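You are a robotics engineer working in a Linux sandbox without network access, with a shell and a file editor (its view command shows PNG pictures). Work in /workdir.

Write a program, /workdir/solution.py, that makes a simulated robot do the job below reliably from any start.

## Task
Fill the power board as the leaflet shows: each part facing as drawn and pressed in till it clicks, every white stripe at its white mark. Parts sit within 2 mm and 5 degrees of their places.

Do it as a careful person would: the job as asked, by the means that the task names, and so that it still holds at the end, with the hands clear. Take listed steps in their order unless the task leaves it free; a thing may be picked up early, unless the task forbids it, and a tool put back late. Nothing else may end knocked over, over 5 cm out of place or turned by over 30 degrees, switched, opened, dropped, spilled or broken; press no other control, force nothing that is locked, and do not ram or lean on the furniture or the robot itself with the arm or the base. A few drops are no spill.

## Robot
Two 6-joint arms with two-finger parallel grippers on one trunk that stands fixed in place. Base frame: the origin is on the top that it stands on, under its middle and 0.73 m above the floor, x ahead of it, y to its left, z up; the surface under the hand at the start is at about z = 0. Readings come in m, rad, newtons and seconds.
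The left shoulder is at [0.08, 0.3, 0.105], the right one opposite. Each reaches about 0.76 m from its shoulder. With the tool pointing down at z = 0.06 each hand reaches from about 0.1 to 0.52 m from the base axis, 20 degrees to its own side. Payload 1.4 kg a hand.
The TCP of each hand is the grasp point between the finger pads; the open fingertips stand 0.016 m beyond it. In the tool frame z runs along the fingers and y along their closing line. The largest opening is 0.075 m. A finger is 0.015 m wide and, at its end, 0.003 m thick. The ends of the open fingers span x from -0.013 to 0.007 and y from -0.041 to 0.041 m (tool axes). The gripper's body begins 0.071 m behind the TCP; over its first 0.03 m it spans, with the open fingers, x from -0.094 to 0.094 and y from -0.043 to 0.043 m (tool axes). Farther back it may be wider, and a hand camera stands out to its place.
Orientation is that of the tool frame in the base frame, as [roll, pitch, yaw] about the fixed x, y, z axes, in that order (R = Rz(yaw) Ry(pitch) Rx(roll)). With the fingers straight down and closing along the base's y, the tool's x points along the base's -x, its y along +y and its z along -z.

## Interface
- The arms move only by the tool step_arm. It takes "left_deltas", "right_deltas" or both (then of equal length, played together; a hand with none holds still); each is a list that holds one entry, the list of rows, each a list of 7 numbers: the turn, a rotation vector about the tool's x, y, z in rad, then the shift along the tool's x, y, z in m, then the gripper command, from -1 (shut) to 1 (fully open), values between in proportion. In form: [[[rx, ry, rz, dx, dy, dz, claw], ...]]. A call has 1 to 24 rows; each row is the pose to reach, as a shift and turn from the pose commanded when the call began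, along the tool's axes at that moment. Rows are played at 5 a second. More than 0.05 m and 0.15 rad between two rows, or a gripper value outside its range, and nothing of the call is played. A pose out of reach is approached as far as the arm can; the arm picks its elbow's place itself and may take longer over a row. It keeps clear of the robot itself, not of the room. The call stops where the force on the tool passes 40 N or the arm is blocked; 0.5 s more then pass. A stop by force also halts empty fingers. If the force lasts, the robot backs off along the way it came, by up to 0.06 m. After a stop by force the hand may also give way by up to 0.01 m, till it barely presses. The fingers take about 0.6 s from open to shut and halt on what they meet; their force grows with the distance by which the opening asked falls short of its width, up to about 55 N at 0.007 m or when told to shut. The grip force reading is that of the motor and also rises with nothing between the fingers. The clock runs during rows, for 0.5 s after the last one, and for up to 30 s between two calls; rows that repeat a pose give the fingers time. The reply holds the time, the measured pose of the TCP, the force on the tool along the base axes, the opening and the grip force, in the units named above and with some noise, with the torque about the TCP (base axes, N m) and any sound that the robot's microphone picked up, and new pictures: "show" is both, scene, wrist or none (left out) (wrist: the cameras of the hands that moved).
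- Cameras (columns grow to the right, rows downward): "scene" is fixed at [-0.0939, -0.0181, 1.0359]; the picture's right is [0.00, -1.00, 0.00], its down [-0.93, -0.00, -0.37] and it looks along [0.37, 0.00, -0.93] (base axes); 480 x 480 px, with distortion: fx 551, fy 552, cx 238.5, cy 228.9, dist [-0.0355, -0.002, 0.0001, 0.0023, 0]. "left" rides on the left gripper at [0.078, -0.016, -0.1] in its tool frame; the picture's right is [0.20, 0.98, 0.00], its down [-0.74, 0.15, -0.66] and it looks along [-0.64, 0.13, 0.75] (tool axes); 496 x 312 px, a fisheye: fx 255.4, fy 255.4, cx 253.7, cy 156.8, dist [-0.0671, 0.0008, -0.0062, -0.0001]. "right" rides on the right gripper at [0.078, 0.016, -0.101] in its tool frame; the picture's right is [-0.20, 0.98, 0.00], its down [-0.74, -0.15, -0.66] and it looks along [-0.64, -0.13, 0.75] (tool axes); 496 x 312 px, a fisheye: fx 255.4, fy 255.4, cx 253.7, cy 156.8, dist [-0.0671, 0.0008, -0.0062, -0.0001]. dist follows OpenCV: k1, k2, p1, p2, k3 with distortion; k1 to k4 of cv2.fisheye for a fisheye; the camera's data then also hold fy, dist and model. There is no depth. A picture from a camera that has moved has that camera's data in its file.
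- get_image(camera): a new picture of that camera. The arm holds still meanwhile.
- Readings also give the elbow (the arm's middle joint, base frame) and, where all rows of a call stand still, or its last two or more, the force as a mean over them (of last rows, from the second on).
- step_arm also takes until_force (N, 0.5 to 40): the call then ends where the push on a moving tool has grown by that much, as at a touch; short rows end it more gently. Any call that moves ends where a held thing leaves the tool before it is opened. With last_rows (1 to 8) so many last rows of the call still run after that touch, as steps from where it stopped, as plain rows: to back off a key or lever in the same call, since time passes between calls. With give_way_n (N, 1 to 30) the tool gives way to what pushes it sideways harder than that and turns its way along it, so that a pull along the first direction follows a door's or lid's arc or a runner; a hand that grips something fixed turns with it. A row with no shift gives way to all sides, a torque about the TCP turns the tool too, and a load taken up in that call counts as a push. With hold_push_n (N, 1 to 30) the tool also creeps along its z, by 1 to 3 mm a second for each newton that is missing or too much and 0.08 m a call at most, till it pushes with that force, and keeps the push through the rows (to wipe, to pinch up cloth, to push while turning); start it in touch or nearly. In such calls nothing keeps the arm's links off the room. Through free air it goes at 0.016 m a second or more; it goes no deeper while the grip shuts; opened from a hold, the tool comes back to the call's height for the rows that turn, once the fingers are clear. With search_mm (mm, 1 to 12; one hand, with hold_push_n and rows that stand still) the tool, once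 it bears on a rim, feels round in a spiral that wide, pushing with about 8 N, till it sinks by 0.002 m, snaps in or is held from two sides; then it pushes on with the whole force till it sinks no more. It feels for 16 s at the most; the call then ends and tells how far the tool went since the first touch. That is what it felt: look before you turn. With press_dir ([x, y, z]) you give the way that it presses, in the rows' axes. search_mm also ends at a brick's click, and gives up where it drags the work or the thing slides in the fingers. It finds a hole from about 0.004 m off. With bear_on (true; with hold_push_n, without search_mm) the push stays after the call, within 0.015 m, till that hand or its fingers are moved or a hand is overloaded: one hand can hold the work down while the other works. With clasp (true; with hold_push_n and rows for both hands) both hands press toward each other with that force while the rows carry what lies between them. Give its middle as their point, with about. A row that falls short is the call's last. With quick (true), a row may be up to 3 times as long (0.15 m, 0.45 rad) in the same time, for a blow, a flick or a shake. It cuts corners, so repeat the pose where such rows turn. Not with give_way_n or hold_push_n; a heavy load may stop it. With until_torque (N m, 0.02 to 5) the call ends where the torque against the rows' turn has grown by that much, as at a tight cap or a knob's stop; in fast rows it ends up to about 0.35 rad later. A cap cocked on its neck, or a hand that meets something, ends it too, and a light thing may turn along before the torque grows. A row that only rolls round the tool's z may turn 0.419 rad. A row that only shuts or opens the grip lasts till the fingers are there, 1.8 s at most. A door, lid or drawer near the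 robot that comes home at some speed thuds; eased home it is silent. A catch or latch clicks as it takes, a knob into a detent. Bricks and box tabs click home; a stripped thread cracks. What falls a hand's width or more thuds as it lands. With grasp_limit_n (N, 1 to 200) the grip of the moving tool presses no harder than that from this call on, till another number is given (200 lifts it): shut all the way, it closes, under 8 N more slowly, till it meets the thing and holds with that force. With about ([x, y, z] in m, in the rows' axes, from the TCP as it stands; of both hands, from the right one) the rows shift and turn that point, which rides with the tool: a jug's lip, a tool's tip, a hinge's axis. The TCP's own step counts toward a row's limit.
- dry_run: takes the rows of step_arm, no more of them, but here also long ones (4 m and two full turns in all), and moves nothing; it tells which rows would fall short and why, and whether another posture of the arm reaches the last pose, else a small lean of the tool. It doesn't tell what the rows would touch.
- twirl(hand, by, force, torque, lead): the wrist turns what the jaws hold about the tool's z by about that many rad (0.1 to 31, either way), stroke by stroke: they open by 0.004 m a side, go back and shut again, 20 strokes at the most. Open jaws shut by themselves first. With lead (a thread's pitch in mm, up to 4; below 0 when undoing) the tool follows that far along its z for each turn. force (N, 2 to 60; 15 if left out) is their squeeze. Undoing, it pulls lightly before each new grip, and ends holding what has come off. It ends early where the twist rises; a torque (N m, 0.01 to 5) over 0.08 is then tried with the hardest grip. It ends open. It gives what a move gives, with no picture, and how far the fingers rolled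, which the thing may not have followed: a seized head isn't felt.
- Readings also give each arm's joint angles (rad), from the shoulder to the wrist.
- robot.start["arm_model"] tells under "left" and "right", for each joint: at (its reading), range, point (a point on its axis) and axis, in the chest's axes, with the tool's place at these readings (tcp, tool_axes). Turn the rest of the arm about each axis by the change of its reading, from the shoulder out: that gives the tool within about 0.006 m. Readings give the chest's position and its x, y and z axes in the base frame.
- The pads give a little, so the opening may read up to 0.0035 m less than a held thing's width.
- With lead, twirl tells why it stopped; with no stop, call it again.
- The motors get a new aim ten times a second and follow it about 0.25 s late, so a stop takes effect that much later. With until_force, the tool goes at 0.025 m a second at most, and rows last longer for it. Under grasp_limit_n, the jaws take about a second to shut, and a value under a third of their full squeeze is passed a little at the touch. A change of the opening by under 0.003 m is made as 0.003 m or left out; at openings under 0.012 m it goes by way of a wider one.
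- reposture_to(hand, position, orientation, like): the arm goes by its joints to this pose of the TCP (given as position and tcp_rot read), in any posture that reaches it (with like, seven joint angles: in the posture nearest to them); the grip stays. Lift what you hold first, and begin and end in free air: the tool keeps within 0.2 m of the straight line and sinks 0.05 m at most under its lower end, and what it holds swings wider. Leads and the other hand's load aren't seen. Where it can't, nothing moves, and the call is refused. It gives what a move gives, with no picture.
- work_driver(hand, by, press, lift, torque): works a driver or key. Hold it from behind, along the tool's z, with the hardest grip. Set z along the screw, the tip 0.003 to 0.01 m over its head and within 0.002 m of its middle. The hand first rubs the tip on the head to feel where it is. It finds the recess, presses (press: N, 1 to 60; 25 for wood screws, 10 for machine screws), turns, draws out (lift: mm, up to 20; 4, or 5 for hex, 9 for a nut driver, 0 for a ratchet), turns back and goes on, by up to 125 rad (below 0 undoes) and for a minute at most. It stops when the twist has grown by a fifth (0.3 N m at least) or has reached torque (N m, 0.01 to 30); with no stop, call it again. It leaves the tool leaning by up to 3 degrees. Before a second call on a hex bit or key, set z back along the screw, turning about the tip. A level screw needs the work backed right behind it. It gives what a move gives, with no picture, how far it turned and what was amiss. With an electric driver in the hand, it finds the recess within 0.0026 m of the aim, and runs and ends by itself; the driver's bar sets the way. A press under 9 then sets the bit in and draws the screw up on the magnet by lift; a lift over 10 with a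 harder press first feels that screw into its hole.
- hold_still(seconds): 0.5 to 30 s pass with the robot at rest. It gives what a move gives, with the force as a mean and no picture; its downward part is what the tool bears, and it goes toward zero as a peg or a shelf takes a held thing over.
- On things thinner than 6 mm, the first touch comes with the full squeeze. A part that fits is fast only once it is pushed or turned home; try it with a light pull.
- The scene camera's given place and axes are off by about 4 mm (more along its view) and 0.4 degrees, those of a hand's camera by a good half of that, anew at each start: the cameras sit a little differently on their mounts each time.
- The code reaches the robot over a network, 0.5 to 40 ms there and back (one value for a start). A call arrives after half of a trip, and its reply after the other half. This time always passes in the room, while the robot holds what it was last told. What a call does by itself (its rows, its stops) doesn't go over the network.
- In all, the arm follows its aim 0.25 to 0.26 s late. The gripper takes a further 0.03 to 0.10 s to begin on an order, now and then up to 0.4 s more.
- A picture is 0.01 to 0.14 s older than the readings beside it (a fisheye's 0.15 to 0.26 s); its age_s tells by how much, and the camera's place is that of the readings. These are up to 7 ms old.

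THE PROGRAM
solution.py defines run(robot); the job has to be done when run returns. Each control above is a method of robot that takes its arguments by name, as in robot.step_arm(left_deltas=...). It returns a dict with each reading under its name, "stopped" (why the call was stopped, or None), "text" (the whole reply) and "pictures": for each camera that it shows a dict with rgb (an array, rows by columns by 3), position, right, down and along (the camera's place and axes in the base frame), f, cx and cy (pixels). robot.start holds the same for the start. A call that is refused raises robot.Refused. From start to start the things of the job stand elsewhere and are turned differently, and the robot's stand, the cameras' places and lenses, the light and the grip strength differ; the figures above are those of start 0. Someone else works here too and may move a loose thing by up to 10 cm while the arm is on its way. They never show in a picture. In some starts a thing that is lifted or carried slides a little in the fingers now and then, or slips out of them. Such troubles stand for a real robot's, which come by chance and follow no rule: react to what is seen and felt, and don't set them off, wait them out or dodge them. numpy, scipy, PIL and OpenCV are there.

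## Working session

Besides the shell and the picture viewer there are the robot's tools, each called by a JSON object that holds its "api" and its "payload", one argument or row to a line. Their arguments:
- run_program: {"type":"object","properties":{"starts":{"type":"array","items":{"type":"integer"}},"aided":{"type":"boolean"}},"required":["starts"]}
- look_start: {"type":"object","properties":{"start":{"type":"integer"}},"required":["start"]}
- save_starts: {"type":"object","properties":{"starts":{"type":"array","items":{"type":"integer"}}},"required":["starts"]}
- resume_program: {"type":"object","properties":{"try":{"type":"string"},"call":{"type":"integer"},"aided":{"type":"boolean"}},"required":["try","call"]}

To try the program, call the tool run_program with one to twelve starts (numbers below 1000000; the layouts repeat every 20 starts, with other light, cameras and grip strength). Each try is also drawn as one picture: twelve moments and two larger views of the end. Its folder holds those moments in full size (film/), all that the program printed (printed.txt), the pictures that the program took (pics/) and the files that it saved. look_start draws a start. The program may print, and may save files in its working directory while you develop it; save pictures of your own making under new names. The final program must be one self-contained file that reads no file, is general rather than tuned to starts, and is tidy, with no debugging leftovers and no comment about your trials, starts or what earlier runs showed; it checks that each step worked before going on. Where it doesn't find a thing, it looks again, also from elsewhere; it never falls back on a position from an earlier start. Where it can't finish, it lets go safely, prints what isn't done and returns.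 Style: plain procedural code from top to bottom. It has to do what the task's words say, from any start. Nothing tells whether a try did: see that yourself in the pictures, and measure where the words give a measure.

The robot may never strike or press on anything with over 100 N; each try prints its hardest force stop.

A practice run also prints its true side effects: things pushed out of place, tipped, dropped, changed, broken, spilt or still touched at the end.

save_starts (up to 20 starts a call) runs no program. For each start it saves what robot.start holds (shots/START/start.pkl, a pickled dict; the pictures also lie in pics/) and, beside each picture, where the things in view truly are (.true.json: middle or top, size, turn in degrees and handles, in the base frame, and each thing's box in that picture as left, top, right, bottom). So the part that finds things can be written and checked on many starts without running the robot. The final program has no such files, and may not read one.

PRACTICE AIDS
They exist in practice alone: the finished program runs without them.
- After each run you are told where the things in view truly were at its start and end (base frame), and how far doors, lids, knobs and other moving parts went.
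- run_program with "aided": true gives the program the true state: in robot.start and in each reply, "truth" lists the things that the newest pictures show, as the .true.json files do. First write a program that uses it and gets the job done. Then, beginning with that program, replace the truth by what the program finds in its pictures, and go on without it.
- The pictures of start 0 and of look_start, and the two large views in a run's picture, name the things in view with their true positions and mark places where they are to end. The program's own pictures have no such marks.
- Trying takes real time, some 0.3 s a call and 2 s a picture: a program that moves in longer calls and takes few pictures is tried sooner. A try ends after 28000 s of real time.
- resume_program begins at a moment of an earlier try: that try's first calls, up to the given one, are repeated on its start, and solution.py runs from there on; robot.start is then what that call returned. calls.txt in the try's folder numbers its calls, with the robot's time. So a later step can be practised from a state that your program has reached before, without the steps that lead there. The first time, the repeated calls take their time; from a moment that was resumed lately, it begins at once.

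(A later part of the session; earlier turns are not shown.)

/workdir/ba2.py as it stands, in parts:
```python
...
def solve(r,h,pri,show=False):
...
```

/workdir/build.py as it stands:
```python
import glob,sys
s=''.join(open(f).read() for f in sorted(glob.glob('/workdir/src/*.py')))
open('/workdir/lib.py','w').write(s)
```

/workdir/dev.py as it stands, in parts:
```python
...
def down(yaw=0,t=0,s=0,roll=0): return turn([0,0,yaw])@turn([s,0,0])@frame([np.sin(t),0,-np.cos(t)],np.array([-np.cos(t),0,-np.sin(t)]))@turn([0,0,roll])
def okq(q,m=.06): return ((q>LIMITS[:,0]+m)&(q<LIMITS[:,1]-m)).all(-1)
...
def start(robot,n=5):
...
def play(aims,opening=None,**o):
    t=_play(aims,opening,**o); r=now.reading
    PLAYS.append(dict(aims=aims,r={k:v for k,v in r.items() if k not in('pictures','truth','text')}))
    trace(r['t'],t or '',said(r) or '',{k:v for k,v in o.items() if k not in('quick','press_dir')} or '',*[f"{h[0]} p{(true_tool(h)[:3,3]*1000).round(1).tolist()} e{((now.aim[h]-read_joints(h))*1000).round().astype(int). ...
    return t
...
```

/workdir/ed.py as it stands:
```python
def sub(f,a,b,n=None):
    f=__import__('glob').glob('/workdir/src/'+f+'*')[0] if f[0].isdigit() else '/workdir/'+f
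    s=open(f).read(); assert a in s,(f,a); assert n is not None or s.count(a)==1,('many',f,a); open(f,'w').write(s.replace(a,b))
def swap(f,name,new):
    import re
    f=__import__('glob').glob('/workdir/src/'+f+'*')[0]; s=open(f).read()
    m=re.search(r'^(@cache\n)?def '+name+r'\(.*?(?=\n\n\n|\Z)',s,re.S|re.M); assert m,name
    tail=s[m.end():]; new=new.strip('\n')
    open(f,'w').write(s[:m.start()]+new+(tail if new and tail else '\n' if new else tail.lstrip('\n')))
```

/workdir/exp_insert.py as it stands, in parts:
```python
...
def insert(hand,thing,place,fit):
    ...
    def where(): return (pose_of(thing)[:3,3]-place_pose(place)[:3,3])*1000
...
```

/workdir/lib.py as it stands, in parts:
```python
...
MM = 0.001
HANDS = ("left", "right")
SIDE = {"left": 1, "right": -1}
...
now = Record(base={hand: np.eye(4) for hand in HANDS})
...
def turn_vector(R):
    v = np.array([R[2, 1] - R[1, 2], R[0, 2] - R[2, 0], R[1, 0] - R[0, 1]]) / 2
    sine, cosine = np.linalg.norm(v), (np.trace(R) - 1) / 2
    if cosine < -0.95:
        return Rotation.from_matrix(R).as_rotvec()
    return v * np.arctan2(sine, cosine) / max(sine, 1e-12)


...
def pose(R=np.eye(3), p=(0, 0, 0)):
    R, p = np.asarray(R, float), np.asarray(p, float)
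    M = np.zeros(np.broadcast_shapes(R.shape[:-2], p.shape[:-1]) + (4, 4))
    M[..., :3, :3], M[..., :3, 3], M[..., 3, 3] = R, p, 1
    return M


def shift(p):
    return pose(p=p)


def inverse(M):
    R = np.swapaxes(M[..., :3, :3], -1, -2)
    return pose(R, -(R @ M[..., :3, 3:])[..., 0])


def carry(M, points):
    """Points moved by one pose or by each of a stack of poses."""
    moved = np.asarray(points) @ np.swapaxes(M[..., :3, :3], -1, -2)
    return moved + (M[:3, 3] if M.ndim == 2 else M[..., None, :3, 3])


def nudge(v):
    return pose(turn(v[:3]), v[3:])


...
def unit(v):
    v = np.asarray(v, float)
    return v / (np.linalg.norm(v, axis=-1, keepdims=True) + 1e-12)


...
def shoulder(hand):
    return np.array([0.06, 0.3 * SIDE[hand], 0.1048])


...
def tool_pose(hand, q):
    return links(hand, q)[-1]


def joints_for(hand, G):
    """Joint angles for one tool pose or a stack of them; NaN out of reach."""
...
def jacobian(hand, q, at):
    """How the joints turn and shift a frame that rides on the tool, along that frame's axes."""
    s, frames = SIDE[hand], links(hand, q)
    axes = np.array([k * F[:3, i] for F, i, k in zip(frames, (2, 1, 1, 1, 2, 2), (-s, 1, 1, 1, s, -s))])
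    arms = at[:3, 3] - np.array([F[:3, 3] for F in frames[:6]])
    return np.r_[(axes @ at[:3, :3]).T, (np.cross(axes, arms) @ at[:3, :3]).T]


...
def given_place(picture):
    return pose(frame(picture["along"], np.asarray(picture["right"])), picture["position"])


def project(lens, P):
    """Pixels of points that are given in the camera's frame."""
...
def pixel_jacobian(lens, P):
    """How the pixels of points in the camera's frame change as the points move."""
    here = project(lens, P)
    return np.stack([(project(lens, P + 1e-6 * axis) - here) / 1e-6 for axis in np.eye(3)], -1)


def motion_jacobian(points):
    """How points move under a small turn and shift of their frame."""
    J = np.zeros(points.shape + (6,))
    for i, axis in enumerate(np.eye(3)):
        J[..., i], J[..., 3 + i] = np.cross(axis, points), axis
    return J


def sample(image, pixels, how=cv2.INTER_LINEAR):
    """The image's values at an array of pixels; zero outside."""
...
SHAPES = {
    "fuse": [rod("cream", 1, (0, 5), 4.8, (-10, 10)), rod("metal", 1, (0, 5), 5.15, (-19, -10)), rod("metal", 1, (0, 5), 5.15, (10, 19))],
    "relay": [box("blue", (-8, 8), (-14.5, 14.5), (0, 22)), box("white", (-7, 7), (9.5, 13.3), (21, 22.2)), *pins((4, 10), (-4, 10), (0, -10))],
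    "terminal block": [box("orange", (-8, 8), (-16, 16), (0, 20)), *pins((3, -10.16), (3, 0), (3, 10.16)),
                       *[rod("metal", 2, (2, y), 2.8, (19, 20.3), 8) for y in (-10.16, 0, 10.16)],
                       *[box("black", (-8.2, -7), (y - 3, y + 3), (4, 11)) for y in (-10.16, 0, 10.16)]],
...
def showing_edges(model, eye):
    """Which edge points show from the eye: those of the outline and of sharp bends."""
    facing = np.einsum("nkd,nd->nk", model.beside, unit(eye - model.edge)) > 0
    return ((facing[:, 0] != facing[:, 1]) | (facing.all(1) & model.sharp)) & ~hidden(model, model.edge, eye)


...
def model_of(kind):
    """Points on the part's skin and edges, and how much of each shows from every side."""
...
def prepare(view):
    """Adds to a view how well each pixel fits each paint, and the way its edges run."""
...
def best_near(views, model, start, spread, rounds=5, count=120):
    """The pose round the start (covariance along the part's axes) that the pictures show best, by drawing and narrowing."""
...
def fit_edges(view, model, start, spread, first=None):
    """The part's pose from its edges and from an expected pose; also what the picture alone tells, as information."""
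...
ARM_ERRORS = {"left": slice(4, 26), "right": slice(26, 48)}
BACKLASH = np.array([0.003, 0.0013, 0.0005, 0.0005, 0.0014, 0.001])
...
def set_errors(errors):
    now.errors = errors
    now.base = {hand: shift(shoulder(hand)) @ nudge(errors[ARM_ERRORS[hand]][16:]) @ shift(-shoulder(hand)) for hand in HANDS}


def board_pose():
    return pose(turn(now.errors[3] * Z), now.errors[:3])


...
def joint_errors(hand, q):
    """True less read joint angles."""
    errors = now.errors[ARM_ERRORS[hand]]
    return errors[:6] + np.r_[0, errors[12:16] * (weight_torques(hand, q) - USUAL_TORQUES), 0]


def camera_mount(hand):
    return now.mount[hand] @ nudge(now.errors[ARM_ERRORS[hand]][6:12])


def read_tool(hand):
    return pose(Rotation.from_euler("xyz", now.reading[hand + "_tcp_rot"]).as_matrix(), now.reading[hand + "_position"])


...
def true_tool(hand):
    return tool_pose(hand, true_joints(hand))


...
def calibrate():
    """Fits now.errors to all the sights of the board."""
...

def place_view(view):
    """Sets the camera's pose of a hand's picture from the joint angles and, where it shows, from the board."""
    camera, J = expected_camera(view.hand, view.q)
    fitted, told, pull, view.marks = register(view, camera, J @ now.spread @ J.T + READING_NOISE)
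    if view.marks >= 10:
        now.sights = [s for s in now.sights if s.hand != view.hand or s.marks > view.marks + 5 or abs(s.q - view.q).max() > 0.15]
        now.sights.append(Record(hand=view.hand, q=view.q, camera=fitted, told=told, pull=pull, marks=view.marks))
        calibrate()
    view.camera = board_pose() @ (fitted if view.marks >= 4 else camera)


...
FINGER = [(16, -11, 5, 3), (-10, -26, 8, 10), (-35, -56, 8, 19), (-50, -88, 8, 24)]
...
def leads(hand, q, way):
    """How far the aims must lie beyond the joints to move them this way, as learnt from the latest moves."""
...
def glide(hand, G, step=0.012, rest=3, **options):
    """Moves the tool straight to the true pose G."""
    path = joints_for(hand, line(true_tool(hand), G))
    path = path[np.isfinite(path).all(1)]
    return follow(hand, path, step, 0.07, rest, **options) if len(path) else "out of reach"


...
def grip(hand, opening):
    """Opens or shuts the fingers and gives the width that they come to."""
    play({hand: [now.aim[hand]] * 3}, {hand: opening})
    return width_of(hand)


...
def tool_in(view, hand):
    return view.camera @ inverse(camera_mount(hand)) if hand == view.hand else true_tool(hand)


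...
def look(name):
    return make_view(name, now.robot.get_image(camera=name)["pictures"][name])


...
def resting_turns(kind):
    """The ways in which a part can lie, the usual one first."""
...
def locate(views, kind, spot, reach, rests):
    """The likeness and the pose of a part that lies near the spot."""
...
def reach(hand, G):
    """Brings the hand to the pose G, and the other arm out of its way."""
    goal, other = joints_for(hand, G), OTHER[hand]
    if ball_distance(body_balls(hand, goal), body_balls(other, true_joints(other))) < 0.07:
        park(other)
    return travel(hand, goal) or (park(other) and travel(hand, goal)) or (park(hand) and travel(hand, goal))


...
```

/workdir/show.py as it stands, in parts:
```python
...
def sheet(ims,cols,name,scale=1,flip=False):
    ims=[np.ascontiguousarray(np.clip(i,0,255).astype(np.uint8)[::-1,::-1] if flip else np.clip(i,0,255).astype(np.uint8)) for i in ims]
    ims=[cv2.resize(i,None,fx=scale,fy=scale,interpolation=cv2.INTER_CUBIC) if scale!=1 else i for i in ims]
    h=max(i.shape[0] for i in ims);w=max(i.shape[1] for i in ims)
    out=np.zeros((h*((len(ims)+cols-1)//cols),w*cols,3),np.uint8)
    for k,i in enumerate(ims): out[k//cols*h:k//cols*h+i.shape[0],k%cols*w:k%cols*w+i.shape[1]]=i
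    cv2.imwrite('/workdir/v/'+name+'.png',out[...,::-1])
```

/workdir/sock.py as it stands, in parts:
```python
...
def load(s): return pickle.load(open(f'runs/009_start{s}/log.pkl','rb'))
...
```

```bash
cd /workdir; cat > t9.py <<'E'
from lib import *
import pickle
np.set_printoptions(precision=1,suppress=True,linewidth=200)
D=pickle.load(open('runs/015_start2/rep.pkl','rb')); h=D['h']; set_errors(D['errors']); now.mount=D['mount']
print(h,D['q0'],D['up']*1e3,D['dn']*1e3)
for mode in ('step','ramp','small','step2'):
    O=[o for o in D['out'] if o['mode']==mode][1:]
    e=np.array([o['a']-o['q1'] for o in O])*1e3; d=np.array([o['q2']-o['q1'] for o in O])*1e3
    print(mode,'lag',e.mean(0),'sd',e.std(0),'| descent',d.mean(0),'sd',d.std(0))
    tip=np.array([tool_pose(h,o['q2'])[:3,3]-tool_pose(h,np.r_[o['a'][0],o['q2'][1],o['a'][2:]])[:3,3] for o in O])*1e3; print('   tip sd',tip.std(0).round(2).tolist())
    if O[0]['c1'] is not None:
        for c,q in (('c1','q1'),('c2','q2')):
            t=np.array([(board_pose()@o[c]@inverse(camera_mount(h)))[:3,3]-tool_pose(h,o[q]+joint_errors(h,o[q]))[:3,3] for o in O])*1e3; print('   cam-kin',t.mean(0),t.std(0).round(2).tolist(),O[0]['m'])
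A=np.array([a for a,q in D['inc']]); Q=np.array([q for a,q in D['inc']])
print(((Q-Q[0])*1e3).T)
E
python t9.py
```

```text
right [0.9 0.5 1.4 1.2 1.5 0.4] [  1.7 -25.4   9.9  -9.7  12.   11.9] [ -4.9  20.7 -15.9  10.2 -11.8 -11.5]
step lag [  6.4 -23.   12.  -11.4  12.7  13.2] sd [2.1 3.2 4.7 2.4 2.1 1.2] | descent [ 2.1 21.5  7.  -5.   5.7  4.3] sd [1.4 2.6 5.5 2.9 1.7 2. ]
   tip sd [0.19, 0.34, 0.49]
   cam-kin [ 0.3 -0.4 -0.8] [0.13, 0.26, 0.56] 48
   cam-kin [ 0.7 -0.3  0.7] [0.16, 0.12, 0.49] 48
ramp lag [  7.1 -25.5  13.5 -12.9  12.   13.2] sd [0.9 2.7 3.3 2.6 1.1 1. ] | descent [ 1.9 22.4  6.4 -4.   4.2  3.6] sd [0.8 2.4 3.1 1.7 1.1 1.5]
   tip sd [0.28, 0.29, 0.28]
small lag [  3.6 -20.5   9.4  -9.9  10.7  11.2] sd [1.6 3.4 4.7 2.9 2.9 2.2] | descent [ 1.1 22.4  3.2 -2.3  3.7  1.1] sd [1.3 1.5 2.7 1.8 2.2 1.4]
   tip sd [0.51, 0.48, 0.63]
   cam-kin [ 0.2 -0.2 -1.1] [0.33, 0.3, 0.55] 52
   cam-kin [ 0.4 -0.1  0.6] [0.22, 0.19, 0.07] 52
step2 lag [  6.1 -23.3  10.8 -11.8  11.8  15. ] sd [1.4 3.7 4.5 2.7 2.  1.1] | descent [ 0.6 22.8 -0.1  0.3 -0.1  0.2] sd [0.9 2.4 0.4 0.5 0.6 0.4]
   tip sd [0.4, 0.51, 1.04]
   cam-kin [ 0.6 -0.3  0.1] [0.31, 0.11, 0.12] 48
   cam-kin [ 0.6 -0.3  0.7] [0.22, 0.21, 0.41] 48
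[[  0.    0.1   3.8   2.    3.4   3.6   4.9   5.5   5.2   5.2   5.6   6.4  11.   10.9  11.   12.9  11.   11.   10.6   7.9   7.2   7.1   5.8   5.5   4.9   4.1   2.2   2.2   1.5  -1.7  -3.1  -3.2]
 [  0.    0.2  -1.3  -0.5  -1.6  -1.7  -1.7  -2.   -1.9  -2.1  -8.6 -11.6 -11.2 -11.1 -11.1 -11.3  -9.8  -9.8  -9.8  -9.7  -9.1  -5.8  -5.8  -5.   -5.2  -5.2  -2.2  -2.2  -2.2  -0.8   4.4   5.3]
 [  0.   -0.7   0.2  -0.7   0.1   0.2   0.2   0.3   0.2   0.1   9.8  14.1  14.3  14.1  14.2  14.1  14.4  14.4  14.4  14.4  13.8  12.6  11.1   9.5  10.1  10.    9.6   9.6   9.5   9.   -1.   -2.8]
 [  0.    0.3   0.    0.6  -1.   -1.   -1.   -1.   -1.8  -1.7 -11.7 -15.3 -15.9 -15.6 -15.6 -15.5 -15.6 -15.6 -15.7 -15.6 -15.3 -12.7 -11.8 -10.4 -11.3 -11.3  -8.3  -8.3  -8.4  -4.9   0.1   2.1]
 [  0.   -0.    3.9   3.7   4.5   4.4   4.5   8.7   9.1   9.1   9.   10.9  15.6  17.4  17.4  17.7  15.7  15.7  15.8  14.2  13.8  11.9  11.5  11.2  11.4  11.2   9.    9.    8.1   5.4   3.9   3.4]
 [  0.    0.1   2.3   0.9   1.6   1.7   2.3   3.1   3.9   3.9   7.    7.4  12.1  13.1  13.2  16.   14.1  14.1  13.9  12.   10.3   8.7   7.1   6.    5.6   5.2  -0.1  -0.1  -0.5   0.   -3.6  -4.6]]
```

```bash
cd /workdir; cat > solution.py <<'E'
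import sys; sys.path.insert(0,'/workdir')
from dev import *
import dev
def stroke(h,G,tip,rise,need):
    q=joints_for(h,G); J=jacobian(h,q,shift(tip))
    w=now.chance.normal(size=(600,3))*need*1.3*(need>0)
    dq=np.linalg.solve(J,np.c_[w,np.tile([0,0,rise],(600,1))].T).T
    return dq[(np.minimum(abs(dq)/(need+1e-9)/[.6,1,1,1,1,1],1).min(1)-np.linalg.norm(w,axis=1)*6).argmax()]
def run(robot):
    start(robot,3); now.unseen=[]; rng=np.random.default_rng(0); out=[]
    try:
     for h in HANDS:
      grip(h,0.002)
      for spot,tilt,roll in (([-.03,.06,0],.15,.7),([.03,-.01,0],.25,-.9)):
        c=carry(board_pose(),np.array(spot)); hd=np.arctan2(c[1]-.3*SIDE[h],c[0]-.06)
        G=pose(down(hd,tilt,0,roll),c)@shift(-.016*Z)
        if not okq(joints_for(h,G),.1) or not reach(h,shift(.04*Z)@G): continue
        look(h); glide(h,shift(.008*Z)@G)
        for mode,need,n in (('arc',.018,3),('flow',.018,6),('fast',.018,3),('plain',0,4),('slow',.012,10)):
            dq=stroke(h,G,c,.004 if mode=='arc' else .010,need); way=-np.sign(dq); q0=joints_for(h,G)
            ld,lb=leads(h,q0,way)+way*BACKLASH,leads(h,q0,-way)-way*BACKLASH
            for k in range(8):
                o=np.r_[rng.uniform(-1,1,2),0]*MM; q=joints_for(h,shift(o)@G); q=q-joint_errors(h,q)
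                if mode=='arc':
                    up=np.array([0,-.003/np.hypot(*(c-shoulder(h))[:2]),0,0,0,0]); hv=q+up+ld; e=hv-up*3; e[1]+=leads(h,q0,np.ones(6))[1]-ld[1]
                    rows=[q+up+dq+lb]*2+[*np.linspace(hv+dq,hv,4),hv,hv,*np.linspace(hv,e,4)[1:]]
                else: rows=[q+dq+lb]*3+[q+s*dq+ld for s in np.linspace(1,-.6,n+1)[1:]]
                lib.play({h:rows+rows[-1:]}); v=look(h); T=tool_in(v,h)
                out.append(dict(key=(h,spot[0],mode),o=o,dq=dq,cam=(T@shift(.016*Z))[:3,3]-c,kin=(true_tool(h)@shift(.016*Z))[:3,3]-c,rot=turn_vector(T[:3,:3]@G[:3,:3].T),f=now.reading[h+'_ft_force'],m=v.marks,q=q0))
        glide(h,shift(.04*Z)@G)
    finally: pickle.dump(out,open('rep.pkl','wb'))
E
python fake.py 0 2>&1 | tail -3
cat > t9.py <<'E'
import numpy as np,pickle,sys,glob
np.set_printoptions(precision=2,suppress=True,linewidth=200)
for f in sorted(glob.glob('runs/%s_*/rep.pkl'%sys.argv[1])):
    D=pickle.load(open(f,'rb'))
    for key in dict.fromkeys(d['key'] for d in D):
        O=[d for d in D if d['key']==key][1:]; e=np.array([d['cam']-d['o'] for d in O])*1e3; k=np.array([d['cam']-d['kin'] for d in O])*1e3
        print(f[9:16],key[0][0],key[2].ljust(5),'mean',e.mean(0).round(1),'sd',e.std(0,ddof=1),'c-k sd',k.std(0)[:2],'yaw sd %.2f'%np.degrees(np.std([d['rot'][2] for d in O])),'fz %.0f'%np.mean([d['f'][2] for d in O]),O[0]['m'])
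E
```

```text
l 0 l 0 l 0 r 0 r 0 r 0 [350, 0, 21, 0, 0, 7, 5, 0, 0, 0, 0, 0, 0, 0, 0, 0, 0, 0, 6, 6, 4, -15, 0, 0, 0, -1, 0, 7, 5, 0, 0, 0, 0, 0, 0, 0, 0, 0, 0, 0, 6, 6, -4, -15, 0, 0, 0, -1]
sim 468.6 cpu 8.852733612060547
```

{"api": "run_program", "payload": {
  "starts": [0,22],
  "aided": true
}}

```text
start 0: the program ran to its end; ended at 453 s after 359 calls; force stops 0; side effects: none; picture: runs/016_start0/film.png
truly, at the start (base frame, m): striped capacitor middle [0.519, 0.27, 0.018], turned 100.0 degrees; striped capacitor middle [0.243, 0.341, 0.018], turned -178.0 degrees; striped capacitor middle [0.388, 0.305, 0.018], turned 48.0 degrees; board relay middle [0.465, 0.085, 0.008], turned -165.0 degrees; board relay middle [0.235, 0.142, 0.008], turned -107.0 degrees; ring choke middle [0.47, -0.06, 0.008], turned -154.0 degrees; finned rectifier middle [0.359, -0.29, 0.016], turned 151.0 degrees; board transformer middle [0.496, -0.326, 0.022], turned 3.0 degrees; terminal block middle [0.163, -0.032, 0.008], turned 64.0 degrees; cartridge fuse middle [0.206, -0.041, 0.005], turned 95.0 degrees; cartridge fuse middle [0.135, -0.192, 0.005], turned 118.0 degrees; control card middle [0.166, -0.116, 0.006], turned -45.0 degrees; gas nozzle middle [0.36, 0.4, 0.039], turned -90.0 degrees; pink parts pad middle [0.363, 0.187, 0.006], turned -94.0 degrees; grey parts pad middle [0.35, -0.205, 0.011], turned -90.0 degrees; fan housing middle [0.36, -0.405, 0.021], turned -90.0 degrees
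truly, at the end (base frame, m): striped capacitor middle [0.519, 0.27, 0.018], turned 100.0 degrees; striped capacitor middle [0.243, 0.341, 0.018], turned -178.0 degrees; striped capacitor middle [0.388, 0.305, 0.018], turned 48.0 degrees; board relay middle [0.465, 0.085, 0.008], turned -165.0 degrees; board relay middle [0.235, 0.142, 0.008], turned -107.0 degrees; ring choke middle [0.47, -0.06, 0.008], turned -154.0 degrees; finned rectifier middle [0.359, -0.29, 0.016], turned 151.0 degrees; board transformer middle [0.496, -0.326, 0.022], turned 3.0 degrees; terminal block middle [0.163, -0.032, 0.008], turned 64.0 degrees; cartridge fuse middle [0.206, -0.041, 0.005], turned 95.0 degrees; cartridge fuse middle [0.135, -0.192, 0.005], turned 118.0 degrees; control card middle [0.166, -0.116, 0.006], turned -45.0 degrees; gas nozzle middle [0.36, 0.4, 0.039], turned -90.0 degrees; copper contact tip middle [0.26, 0.455, 0.021], turned -90.0 degrees; contact tip rack middle [0.26, 0.455, 0.006], turned -90.0 degrees; grey parts pad middle [0.35, -0.205, 0.011], turned -90.0 degrees
l 65 l 73 l 64 r 60 r 52 r 65 [348, 1, 21, 0, -1, 8, 9, 62, -12, -14, -3, 2, 1, 2, 1, 1, 0, 0, 5, 7, 5, -16, 0, 13, 2, -2, -4, 7, 9, 2, -20, 19, -6, 0, 1, -2, -1, 1, 0, 0, 6, 8, -5, -11, 0, 1, -2, -1]

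start 22: the program ran to its end; ended at 508 s after 359 calls; force stops 0; side effects: none; picture: runs/016_start22/film.png
truly, at the start (base frame, m): striped capacitor middle [0.058, 0.123, 0.018], turned 173.0 degrees; striped capacitor middle [0.319, 0.362, 0.018], turned -11.0 degrees; striped capacitor middle [0.233, 0.357, 0.017], turned 2.0 degrees; board relay middle [0.431, 0.145, 0.008], turned -176.0 degrees; board relay middle [0.147, 0.145, 0.008], turned -21.0 degrees; ring choke middle [0.113, 0.065, 0.008], turned -111.0 degrees; finned rectifier middle [0.079, -0.076, 0.013], turned 133.0 degrees; board transformer middle [0.238, -0.256, 0.016], turned 175.0 degrees; terminal block middle [0.461, -0.238, 0.008], turned -3.0 degrees; cartridge fuse middle [0.218, -0.187, 0.017], turned -102.0 degrees; cartridge fuse middle [0.222, 0.181, 0.005], turned -12.0 degrees; control card middle [0.196, 0.048, 0.011], turned -138.0 degrees; fan housing middle [0.31, -0.355, 0.021], turned -90.0 degrees; pink parts pad middle [0.3, 0.255, 0.006], turned -90.0 degrees; gas nozzle middle [0.31, 0.45, 0.039], turned -90.0 degrees; grey parts pad middle [0.312, -0.139, 0.011], turned -94.0 degrees
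truly, at the end (base frame, m): striped capacitor middle [0.058, 0.123, 0.018], turned 173.0 degrees; striped capacitor middle [0.319, 0.362, 0.018], turned -11.0 degrees; striped capacitor middle [0.233, 0.357, 0.017], turned 2.0 degrees; board relay middle [0.431, 0.145, 0.008], turned -176.0 degrees; board relay middle [0.147, 0.145, 0.008], turned -21.0 degrees; ring choke middle [0.113, 0.065, 0.008], turned -111.0 degrees; finned rectifier middle [0.079, -0.076, 0.013], turned 133.0 degrees; terminal block middle [0.461, -0.238, 0.008], turned -3.0 degrees; cartridge fuse middle [0.222, 0.181, 0.005], turned -12.0 degrees; control card middle [0.196, 0.048, 0.011], turned -138.0 degrees; gas nozzle middle [0.31, 0.45, 0.039], turned -90.0 degrees; grey parts pad middle [0.312, -0.139, 0.011], turned -94.0 degrees; pink parts pad middle [0.3, 0.255, 0.006], turned -90.0 degrees; power board leaflet middle [0.565, 0.06, 0.133], turned -91.0 degrees; torch head leaflet middle [0.574, 0.59, 0.133], turned -90.0 degrees; push rivet middle [0.19, -0.322, 0.014], turned -90.0 degrees
l 61 l 65 l 57 r 63 r 57 r 65 [299, 48, 21, -6, 1, 3, 4, 17, -12, 35, -1, 3, 2, 1, 0, -2, 0, 0, 6, 7, 4, -15, 0, 4, 1, -1, 1, 11, 8, -14, 14, 15, -1, 1, 0, 2, -2, 0, 1, 0, 6, 6, -5, -15, 0, -3, -1, -2]
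```

```bash
cd /workdir; python t9.py 016
```

```text
start0/ l arc   mean [-0.3  0.1  1.2] sd [0.3  0.5  0.03] c-k sd [0.04 0.09] yaw sd 0.06 fz 2 40
start0/ l flow  mean [-0.5  0.9  1.4] sd [0.67 0.36 0.11] c-k sd [0.15 0.15] yaw sd 0.05 fz 6 39
start0/ l fast  mean [-3.1  2.9  1.3] sd [0.59 0.63 0.04] c-k sd [0.05 0.04] yaw sd 0.07 fz 4 41
start0/ l plain mean [-1.6  1.2  1.2] sd [0.86 0.74 0.13] c-k sd [0.24 0.2 ] yaw sd 0.15 fz 9 39
start0/ l slow  mean [-0.2  0.4  1.3] sd [0.44 0.77 0.06] c-k sd [0.11 0.12] yaw sd 0.11 fz 8 41
start0/ l arc   mean [-0.1 -0.1  1.9] sd [0.59 0.41 0.03] c-k sd [0.09 0.08] yaw sd 0.07 fz 5 58
start0/ l flow  mean [-1.8  1.8  2. ] sd [0.5  0.59 0.04] c-k sd [0.06 0.06] yaw sd 0.08 fz 4 59
start0/ l fast  mean [-1.8  2.8  2. ] sd [0.29 0.37 0.06] c-k sd [0.06 0.03] yaw sd 0.04 fz 3 59
start0/ l plain mean [-0.5  1.   1.8] sd [1.26 0.61 0.04] c-k sd [0.06 0.1 ] yaw sd 0.08 fz 9 59
start0/ l slow  mean [ 0.  -0.2  1.8] sd [0.67 0.41 0.05] c-k sd [0.19 0.17] yaw sd 0.11 fz 7 57
start0/ r arc   mean [ 2.9  0.2 -2.5] sd [0.56 0.43 0.05] c-k sd [0.15 0.16] yaw sd 0.10 fz -1 40
start0/ r flow  mean [ 0.6 -2.9 -2.3] sd [0.36 0.38 0.07] c-k sd [0.04 0.03] yaw sd 0.14 fz 1 38
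start0/ r fast  mean [-1.8 -5.4 -2.4] sd [0.68 0.78 0.09] c-k sd [0.05 0.05] yaw sd 0.09 fz 2 38
start0/ r plain mean [-0.5 -2.8 -2.9] sd [0.85 0.54 0.01] c-k sd [0.01 0.  ] yaw sd 0.01 fz 10 38
start0/ r slow  mean [-0.5 -3.1 -2.9] sd [0.46 0.59 0.01] c-k sd [0. 0.] yaw sd 0.01 fz 10 38
start0/ r arc   mean [-1.1  0.5 -1.2] sd [0.26 0.36 0.11] c-k sd [0.05 0.03] yaw sd 0.07 fz 5 19
start0/ r flow  mean [-1.8 -0.7 -0.9] sd [0.64 0.42 0.09] c-k sd [0.07 0.02] yaw sd 0.08 fz 2 21
start0/ r fast  mean [-1.4 -0.7 -1.9] sd [0.74 0.46 0.35] c-k sd [0.16 0.1 ] yaw sd 0.10 fz 5 19
start0/ r plain mean [-1.2  0.5 -1.7] sd [0.98 0.78 0.43] c-k sd [0.21 0.13] yaw sd 0.08 fz 6 19
start0/ r slow  mean [-0.5 -0.5 -1.4] sd [0.22 0.35 0.19] c-k sd [0.1  0.05] yaw sd 0.15 fz 5 20
start22 l arc   mean [-0.2 -1.3  1.4] sd [0.68 0.62 0.03] c-k sd [0.06 0.09] yaw sd 0.09 fz 3 42
start22 l flow  mean [-1.   0.9  1.4] sd [0.69 0.56 0.06] c-k sd [0.16 0.16] yaw sd 0.19 fz 9 41
start22 l fast  mean [-0.9  0.7  1.4] sd [0.89 1.48 0.09] c-k sd [0.23 0.21] yaw sd 0.04 fz 8 39
start22 l plain mean [-1.5  1.8  1.3] sd [0.91 0.56 0.07] c-k sd [0.33 0.32] yaw sd 0.15 fz 9 40
start22 l slow  mean [-0.8 -0.   1.4] sd [0.84 0.72 0.06] c-k sd [0.18 0.17] yaw sd 0.09 fz 8 42
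start22 l arc   mean [-0.9 -0.1  2.1] sd [0.5  0.48 0.04] c-k sd [0.06 0.12] yaw sd 0.08 fz 7 54
start22 l flow  mean [-0.2  1.   2. ] sd [0.6  0.67 0.05] c-k sd [0.1  0.15] yaw sd 0.16 fz 8 58
start22 l fast  mean [0.1 1.2 2. ] sd [1.41 1.01 0.06] c-k sd [0.16 0.17] yaw sd 0.17 fz 7 56
start22 l plain mean [-2.  -0.   2.1] sd [1.24 1.09 0.07] c-k sd [0.17 0.13] yaw sd 0.12 fz 10 57
start22 l slow  mean [-0.5  0.5  2. ] sd [1.14 0.82 0.06] c-k sd [0.09 0.04] yaw sd 0.08 fz 9 59
start22 r arc   mean [ 0.9 -1.9 -2.5] sd [0.68 0.51 0.82] c-k sd [0.09 0.06] yaw sd 0.06 fz 0 44
start22 r flow  mean [ 1.  -2.4 -2.8] sd [0.91 0.79 0.09] c-k sd [0.04 0.08] yaw sd 0.09 fz 2 44
start22 r fast  mean [-1.9 -4.6 -3. ] sd [1.08 0.74 0.06] c-k sd [0.05 0.04] yaw sd 0.07 fz 2 41
start22 r plain mean [ 0.2 -1.9 -3. ] sd [1.07 1.34 0.21] c-k sd [0.2  0.18] yaw sd 0.11 fz 4 44
start22 r slow  mean [ 0.   0.8 -2.8] sd [0.5  0.62 0.4 ] c-k sd [0.08 0.06] yaw sd 0.05 fz 1 43
start22 r arc   mean [-0.6 -0.4 -3.3] sd [0.66 0.62 0.1 ] c-k sd [0.1  0.04] yaw sd 0.07 fz 5 17
start22 r flow  mean [-0.2 -1.2 -3. ] sd [0.84 0.76 0.24] c-k sd [0.31 0.2 ] yaw sd 0.09 fz 1 17
start22 r fast  mean [-0.3 -0.8 -3.5] sd [0.62 1.38 0.2 ] c-k sd [0.21 0.14] yaw sd 0.17 fz 5 15
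start22 r plain mean [-0.8  0.2 -3.4] sd [1.07 0.82 0.35] c-k sd [0.28 0.2 ] yaw sd 0.05 fz 5 14
start22 r slow  mean [ 0.7  0.1 -3.2] sd [0.95 0.56 0.12] c-k sd [0.07 0.06] yaw sd 0.11 fz 4 19
```

```bash
cd /workdir
cat > t10.py <<'E'
from lib import *
import pickle,show
ims=[]
for s in (3,4,6):
    S=pickle.load(open(f'shots/{s}/start.pkl','rb')); now.reading=S
    for h in HANDS:
        p=S['pictures'][h]; lens={k:p[k] for k in ("f","fy","cx","cy","dist","model")}; C=inverse(given_place(p))@read_tool(h); w=S[h+'_width']
        for sg in (1,-1):
            tip=project(lens,carry(C,np.array([0,sg*w/2,0.]))); k=4; M=np.array([[-k,0,k*(tip[0]+25)],[0,-k,k*(tip[1]+40)]])
            im=cv2.warpAffine(p['rgb'],M,(200,320),flags=cv2.INTER_CUBIC); im=(255*(im/255)**.6).astype(np.uint8)
            for z,lo,hi,t in FINGER:
                for x in (lo,hi):
                    for y in (0,t):
                        q=M@np.r_[project(lens,carry(C,np.array([x,sg*(w*500+y),z])*MM)),1]; cv2.circle(im,np.round(q).astype(int),2,(255,0,0) if x==hi else (0,255,0),-1)
            ims.append(im)
show.sheet(ims,6,'a')
E
python t10.py
```

```text
(no output)
```

View /workdir/v/a.png

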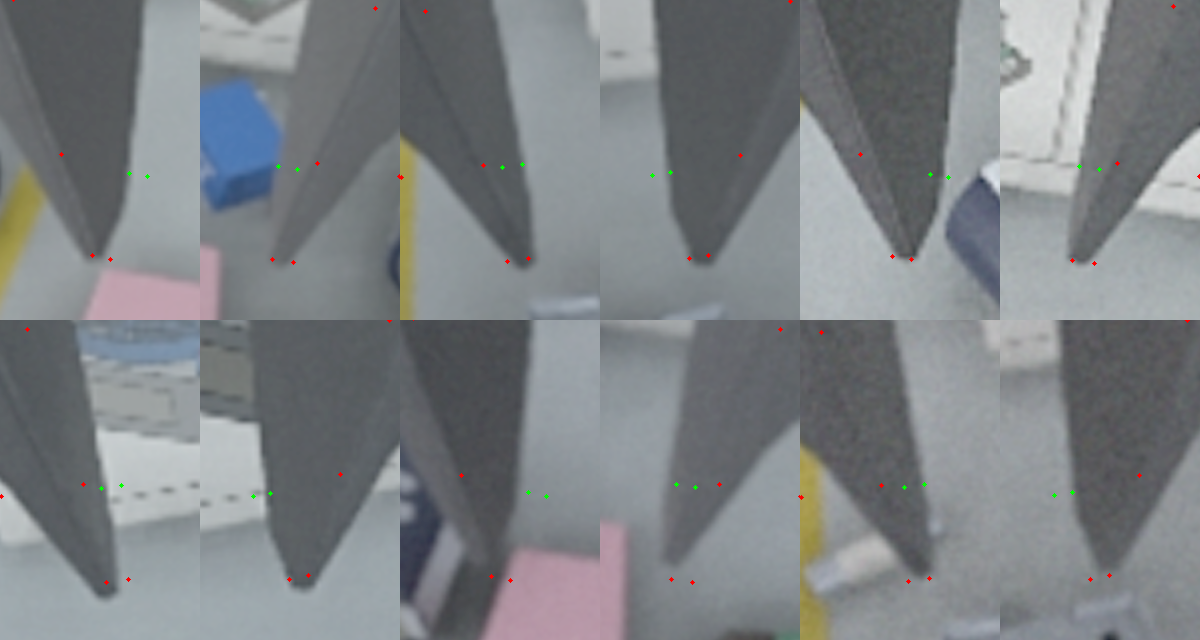

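```bash
cd /workdir; cat > t10.py <<'E'
from lib import *
import lib,pickle,show
from scipy.optimize import least_squares
np.set_printoptions(precision=2,suppress=True,linewidth=200)
now.chance=np.random.default_rng(0)
def shape(p):
    x0,x1,t,z,X0,X1,T=p
    return [("slate",np.array([(x,s*(37.5+y),zz) for zz,xs,th in ((z,(x0,x1),t),(-10,(X0,X1),T)) for x in xs for y in (0,th)])) for s in (1,-1)]
def model(p):
    SHAPES['fingers']=shape(p); model_of.cache_clear(); m=model_of('fingers')
    keep=m.edge[:,2]>-.0099; m.edge_shown=m.edge_shown*keep; m.sharp=m.sharp&False
    return m
V=[]
for s in range(20):
    S=pickle.load(open(f'shots/{s}/start.pkl','rb')); now.reading=S
    for h in HANDS:
        p=S['pictures'][h]; v=Record(lens={k:p[k] for k in ("f","fy","cx","cy","dist","model")},rgb=p['rgb'].astype(np.float32),camera=inverse(read_tool(h))@given_place(p),w=S[h+'_width'])
        v.depth=np.full(v.rgb.shape[:2],9,np.float32); prepare(v); V.append(v)
sp=np.diag([.003]*3+[.003]*3)**2
def fit(v,m): return fit_edges(v,m,np.eye(4),sp,best_near([v],m,np.eye(4),sp))[0]
p=[-6,5,2.2,16,-20,8,10]
m=model(p); P=[fit(v,m) for v in V]; g=np.array([x[:3,3] for x in P])*1e3
print(np.median(g[::2],0),np.median(g[1::2],0),g.std(0),np.std([v.w for v in V]),np.mean([v.w for v in V]))
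ims=[]
for i in (6,7,8,9,12,13):
    v=V[i]; C=inverse(v.camera)@P[i]
    for sg in (1,-1):
        tip=project(v.lens,carry(C,np.array([0,sg*.0375,0.]))); k=4; M=np.array([[-k,0,k*(tip[0]+25)],[0,-k,k*(tip[1]+40)]])
        im=cv2.warpAffine(v.rgb,M,(200,280),flags=cv2.INTER_CUBIC).clip(0,255); im=(255*(im/255)**.6).astype(np.uint8)
        for q in project(v.lens,carry(C,m.edge[showing_edges(m,inverse(C)[:3,3])]))@M[:,:2].T+M[:,2]: cv2.circle(im,np.round(q).astype(int),1,(0,255,0),-1)
        ims.append(im)
show.sheet(ims,6,'a')
E
python t10.py
```

```text
[-2.09 -0.01 -0.14] [-1.44 -0.18 -1.04] [2.29 1.84 1.99] 6.244997998398578e-05 0.07501
```

View /workdir/v/a.png

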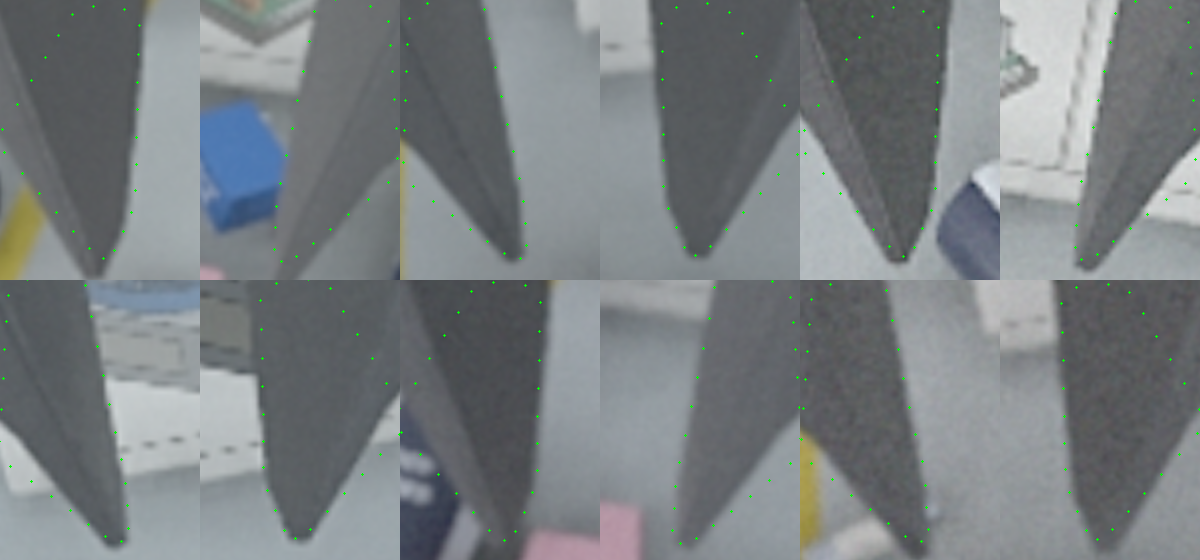

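```bash
cd /workdir; cat > t10.py <<'E'
from lib import *
import lib,pickle,show
np.set_printoptions(precision=2,suppress=True,linewidth=200)
def tip_pixel(lens,grey,camera,tip):
    start,inner=project(lens,carry(inverse(camera),np.array([tip,tip-[0.008,0,0.012]])))
    steps=np.arange(-10,10.1,.25); pixels=start+np.stack(np.meshgrid(steps,steps),-1)
    patch=sample(grey,pixels); dark,light=np.percentile(patch,(3,70))
    labels=ndimage.label(patch<(dark+light)/2)[0]
    spots=pixels[labels==np.bincount(labels[labels>0]).argmax()]
    along=spots@unit(start-inner)
    return spots[along>along.max()-1.5].mean(0),light/dark,len(spots)
def solve(lens,grey,camera,ref):
    tips=np.array([ref,ref*[1,-1,1]]); R=[tip_pixel(lens,grey,camera,t) for t in tips]; P=carry(inverse(camera),tips)
    J=(pixel_jacobian(lens,P)@camera[:3,:3].T).reshape(4,3); miss=(np.array([r[0] for r in R])-project(lens,P)).ravel()
    d=np.linalg.lstsq(J,miss,rcond=None)[0]; return d*1e3,np.linalg.norm(miss-J@d),min(r[1] for r in R),max(r[2] for r in R)
ref=np.array([4,38.6,16])*MM; out=[]
for s in range(20):
    S=pickle.load(open(f'shots/{s}/start.pkl','rb')); now.reading=S
    for h in HANDS:
        p=S['pictures'][h]; d,r,c,n=solve({k:p[k] for k in ("f","fy","cx","cy","dist","model")},p['rgb'].astype(np.float32).mean(-1),inverse(read_tool(h))@given_place(p),ref)
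        out.append([*d,r,c,n])
out=np.array(out); ok=(out[:,3]<.9)&(out[:,5]<2300); print(ok.sum(),out[ok].mean(0),out[ok].std(0)); print(out[[0,1,4,5]])
for s in (0,5,8,19):
    L=pickle.load(open(f'runs/009_start{s}/log.pkl','rb'))
    for h in HANDS:
        V=[v for v in L['log'] if v['hand']==h and v['widths'][h]>.074]; e=L['errors'][ARM_ERRORS[h]][6:12]; cam=L['mount'][h]@nudge(e)
        print(s,h,len(V),*[np.round(solve(V[0]['lens'],np.percentile([v['rgb'].mean(-1) for v in W],75,axis=0).astype(np.float32),cam,ref)[0],1) for W in (V[:5],V[5:10],V[-5:])],'given',np.round(solve(V[0]['lens'],np.percentile([v['rgb'].mean(-1) for v in V],75,axis=0).astype(np.float32),L['mount'][h],ref)[0],1))
E
python t10.py
```

```text
14 [   2.16   -0.42   -2.6     0.26    2.15 1804.64] [  1.69   1.7    2.15   0.17   0.35 241.01]
[[   3.3    -2.71   -1.34    0.33    1.97 2980.  ]
 [   6.58    2.23   -6.7     4.72    1.64 2330.  ]
 [   3.58   -0.34   -1.47    0.2     2.2  2638.  ]
 [   7.97   -0.74   -7.24    0.36    2.17 2498.  ]]
0 left 33 [ 1.6 -0.5 -1.1] [ 2.2 -1.  -2.5] [ 2.2 -0.9 -2.6] given [ 3.6 -2.7 -1.5]
0 right 33 [-7.8 -0.6 10.2] [-2.7 -1.4 14.4] [ 6.5 -1.  -6.4] given [ 4.6  2.2 -7.3]
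5 left 41 [ 2.6 -0.5 -2.5] [ 2.2 -0.5 -2.7] [ 2.6 -0.5 -2.2] given [-1.   3.  -1.3]
5 right 22 [ 4.6 -3.9  1. ] [ 4.4 -4.1  1.6] [ 4.9 -3.9  0.8] given [ 1.8 -2.7  0.1]
8 left 40 [ 3.9 -0.4 -0.7] [ 6.2 -2.4 -5.8] [ 2.4 -0.6 -2.7] given [ 4.3 -0.9 -7.1]
8 right 25 [1.7 1.1 3.4] [ 5.2  0.3 -2.3] [ 5.1  0.3 -2.2] given [ 0.9  1.7 -2. ]
19 left 41 [ 8.2  0.4 -7.5] [ 2.4 -0.5 -3.6] [ 2.4 -0.5 -3.7] given [ 3.6 -0.  -0.7]
19 right 25 [ 5.8  1.1 -1.9] [ 5.7  1.1 -2.9] [ 5.6  1.1 -2.6] given [ 3.3  1.7 -3. ]
```

```bash
cd /workdir; cat > /tmp/e.py <<'E'
from ed import *
sub('20','''def place_view(view):''','''def tip_pixel(lens, grey, into, tip):
    """Where the outline of a finger ends, near the pixel at which its tip is expected."""
    start, inner = project(lens, carry(into, np.array([tip, tip - [0.008, 0, 0.012]])))
    steps = np.arange(-9, 9.1, 0.25)
    pixels = start + 0.2 * (start - inner) + np.stack(np.meshgrid(steps, steps), -1)
    patch = sample(grey, pixels)
    labels = ndimage.label(patch < np.mean(np.percentile(patch, (2, 70))))[0]
    spots = pixels[labels == np.bincount(labels[labels > 0], minlength=1).argmax()]
    along = spots @ unit(start - inner)
    return spots[along > along.max() - 1.5].mean(0)


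def find_fingertips(hand, views):
    """Sharpens the camera's mount by where the open fingertips show against the changing ground behind them."""
    lens, into = views[0].lens, inverse(camera_mount(hand))
    tips = np.array([[4.6, side * 39.5 - 0.5 * SIDE[hand], 16.1] for side in (1, -1)]) * MM
    grey = np.percentile([view.grey for view in views], 85, axis=0).astype(np.float32)
    seen, J = carry(into, tips), np.zeros((4, len(now.errors)))
    J[:, ARM_ERRORS[hand]][:, 6:12] = -(pixel_jacobian(lens, seen) @ motion_jacobian(seen)).reshape(4, 6)
    miss = np.ravel([tip_pixel(lens, grey, into, tip) for tip in tips] - project(lens, seen))
    if miss @ np.linalg.solve(J @ now.spread @ J.T + 0.5 ** 2 * np.eye(4), miss) < 25:
        gain = now.first_spread @ J.T @ np.linalg.inv(J @ now.first_spread @ J.T + 0.5 ** 2 * np.eye(4))
        now.first_errors = now.first_errors + gain @ (miss + J @ (now.errors - now.first_errors))
        now.first_spread = now.first_spread - gain @ J @ now.first_spread
        calibrate()


def place_view(view):''')
E
PYTHONPATH=. python /tmp/e.py; python build.py
cat > t11.py <<'E'
from lib import *
import pickle,show
F=pickle.load(open('runs/014_start0/fits.pkl','rb')); ims=[]
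def unwrap(rgb,lens,camera,P):
    a,z=np.meshgrid(np.radians(np.arange(0,360,1.)),np.r_[np.arange(68,0,-.5)]); r=np.where(z>50,17.5-(z-50),17.5)
    pts=np.stack([r*np.cos(a),r*np.sin(a),np.minimum(z,50)],-1)*MM; n=np.where((z>50)[...,None],Z,np.stack([np.cos(a),np.sin(a),0*a],-1))
    C=inverse(camera)@P; vis=(unit(inverse(C)[:3,3]-pts)*n).sum(-1)>.12
    im=sample(rgb,project(lens,carry(C,pts.reshape(-1,3))).reshape(a.shape+(2,))); im[~vis]=(60,0,60); return (255*(im/255)**.7).astype(np.uint8)
for i in (11,12,14,17): f=F[i]; ims.append(unwrap(f['rgb'],f['lens'],f['camera'],f['P']))
now.chance=np.random.default_rng(0)
for s in (0,5,8,19):
    L=pickle.load(open(f'runs/009_start{s}/log.pkl','rb')); n=0
    for d in L['log']:
        if d['tag'] and 'capac' in str(d['tag']) and n<5:
            v=Record(**d); v.rgb=v.rgb.astype(np.float32); v.depth=np.full(v.rgb.shape[:2],9,np.float32); prepare(v)
            cs=[np.array(t['centre']) for t in L['truth'] if 'capac' in t['name']]; c=min(cs,key=lambda c:np.linalg.norm(project(v.lens,carry(inverse(v.camera),c))-[250,200]))
            sc,P=locate([v],'capacitor',c*[1,1,0],.008,resting_turns('capacitor')[:12]); P=fit_edges(v,model_of('capacitor'),P,np.diag([.05]*3+[.003]*3)**2)[0]
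            ims.append(unwrap(d['rgb'],v.lens,v.camera,P)); n+=1
print(len(ims)); show.sheet(ims[:18],3,'a')
E
python t11.py
```

```text
24
```

View /workdir/v/a.png

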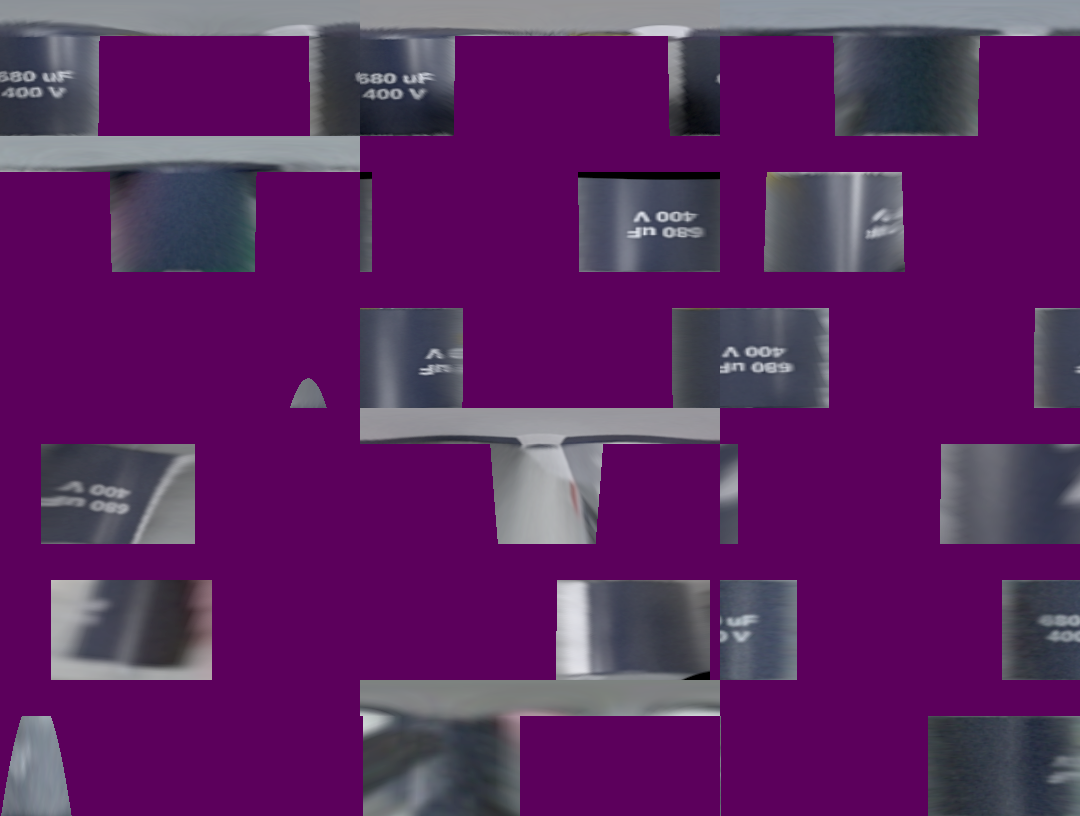

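```bash
cd /workdir; sed -i 's/ims.append(unwrap(d\[.rgb.\],v.lens,v.camera,P)); n+=1/import fv; im=fv.crop(dict(kind="capacitor",camera=v.camera,lens=v.lens,P=P,rgb=d["rgb"]),200); cv2.putText(im,"%.2f"%sc,(2,12),0,.45,(255,255,0)); ims.append(im); n+=1/; s/^for i in (11.*//; s/ims\[:18\],3/ims[:20],5/' t11.py; python t11.py
```

```text
20
```

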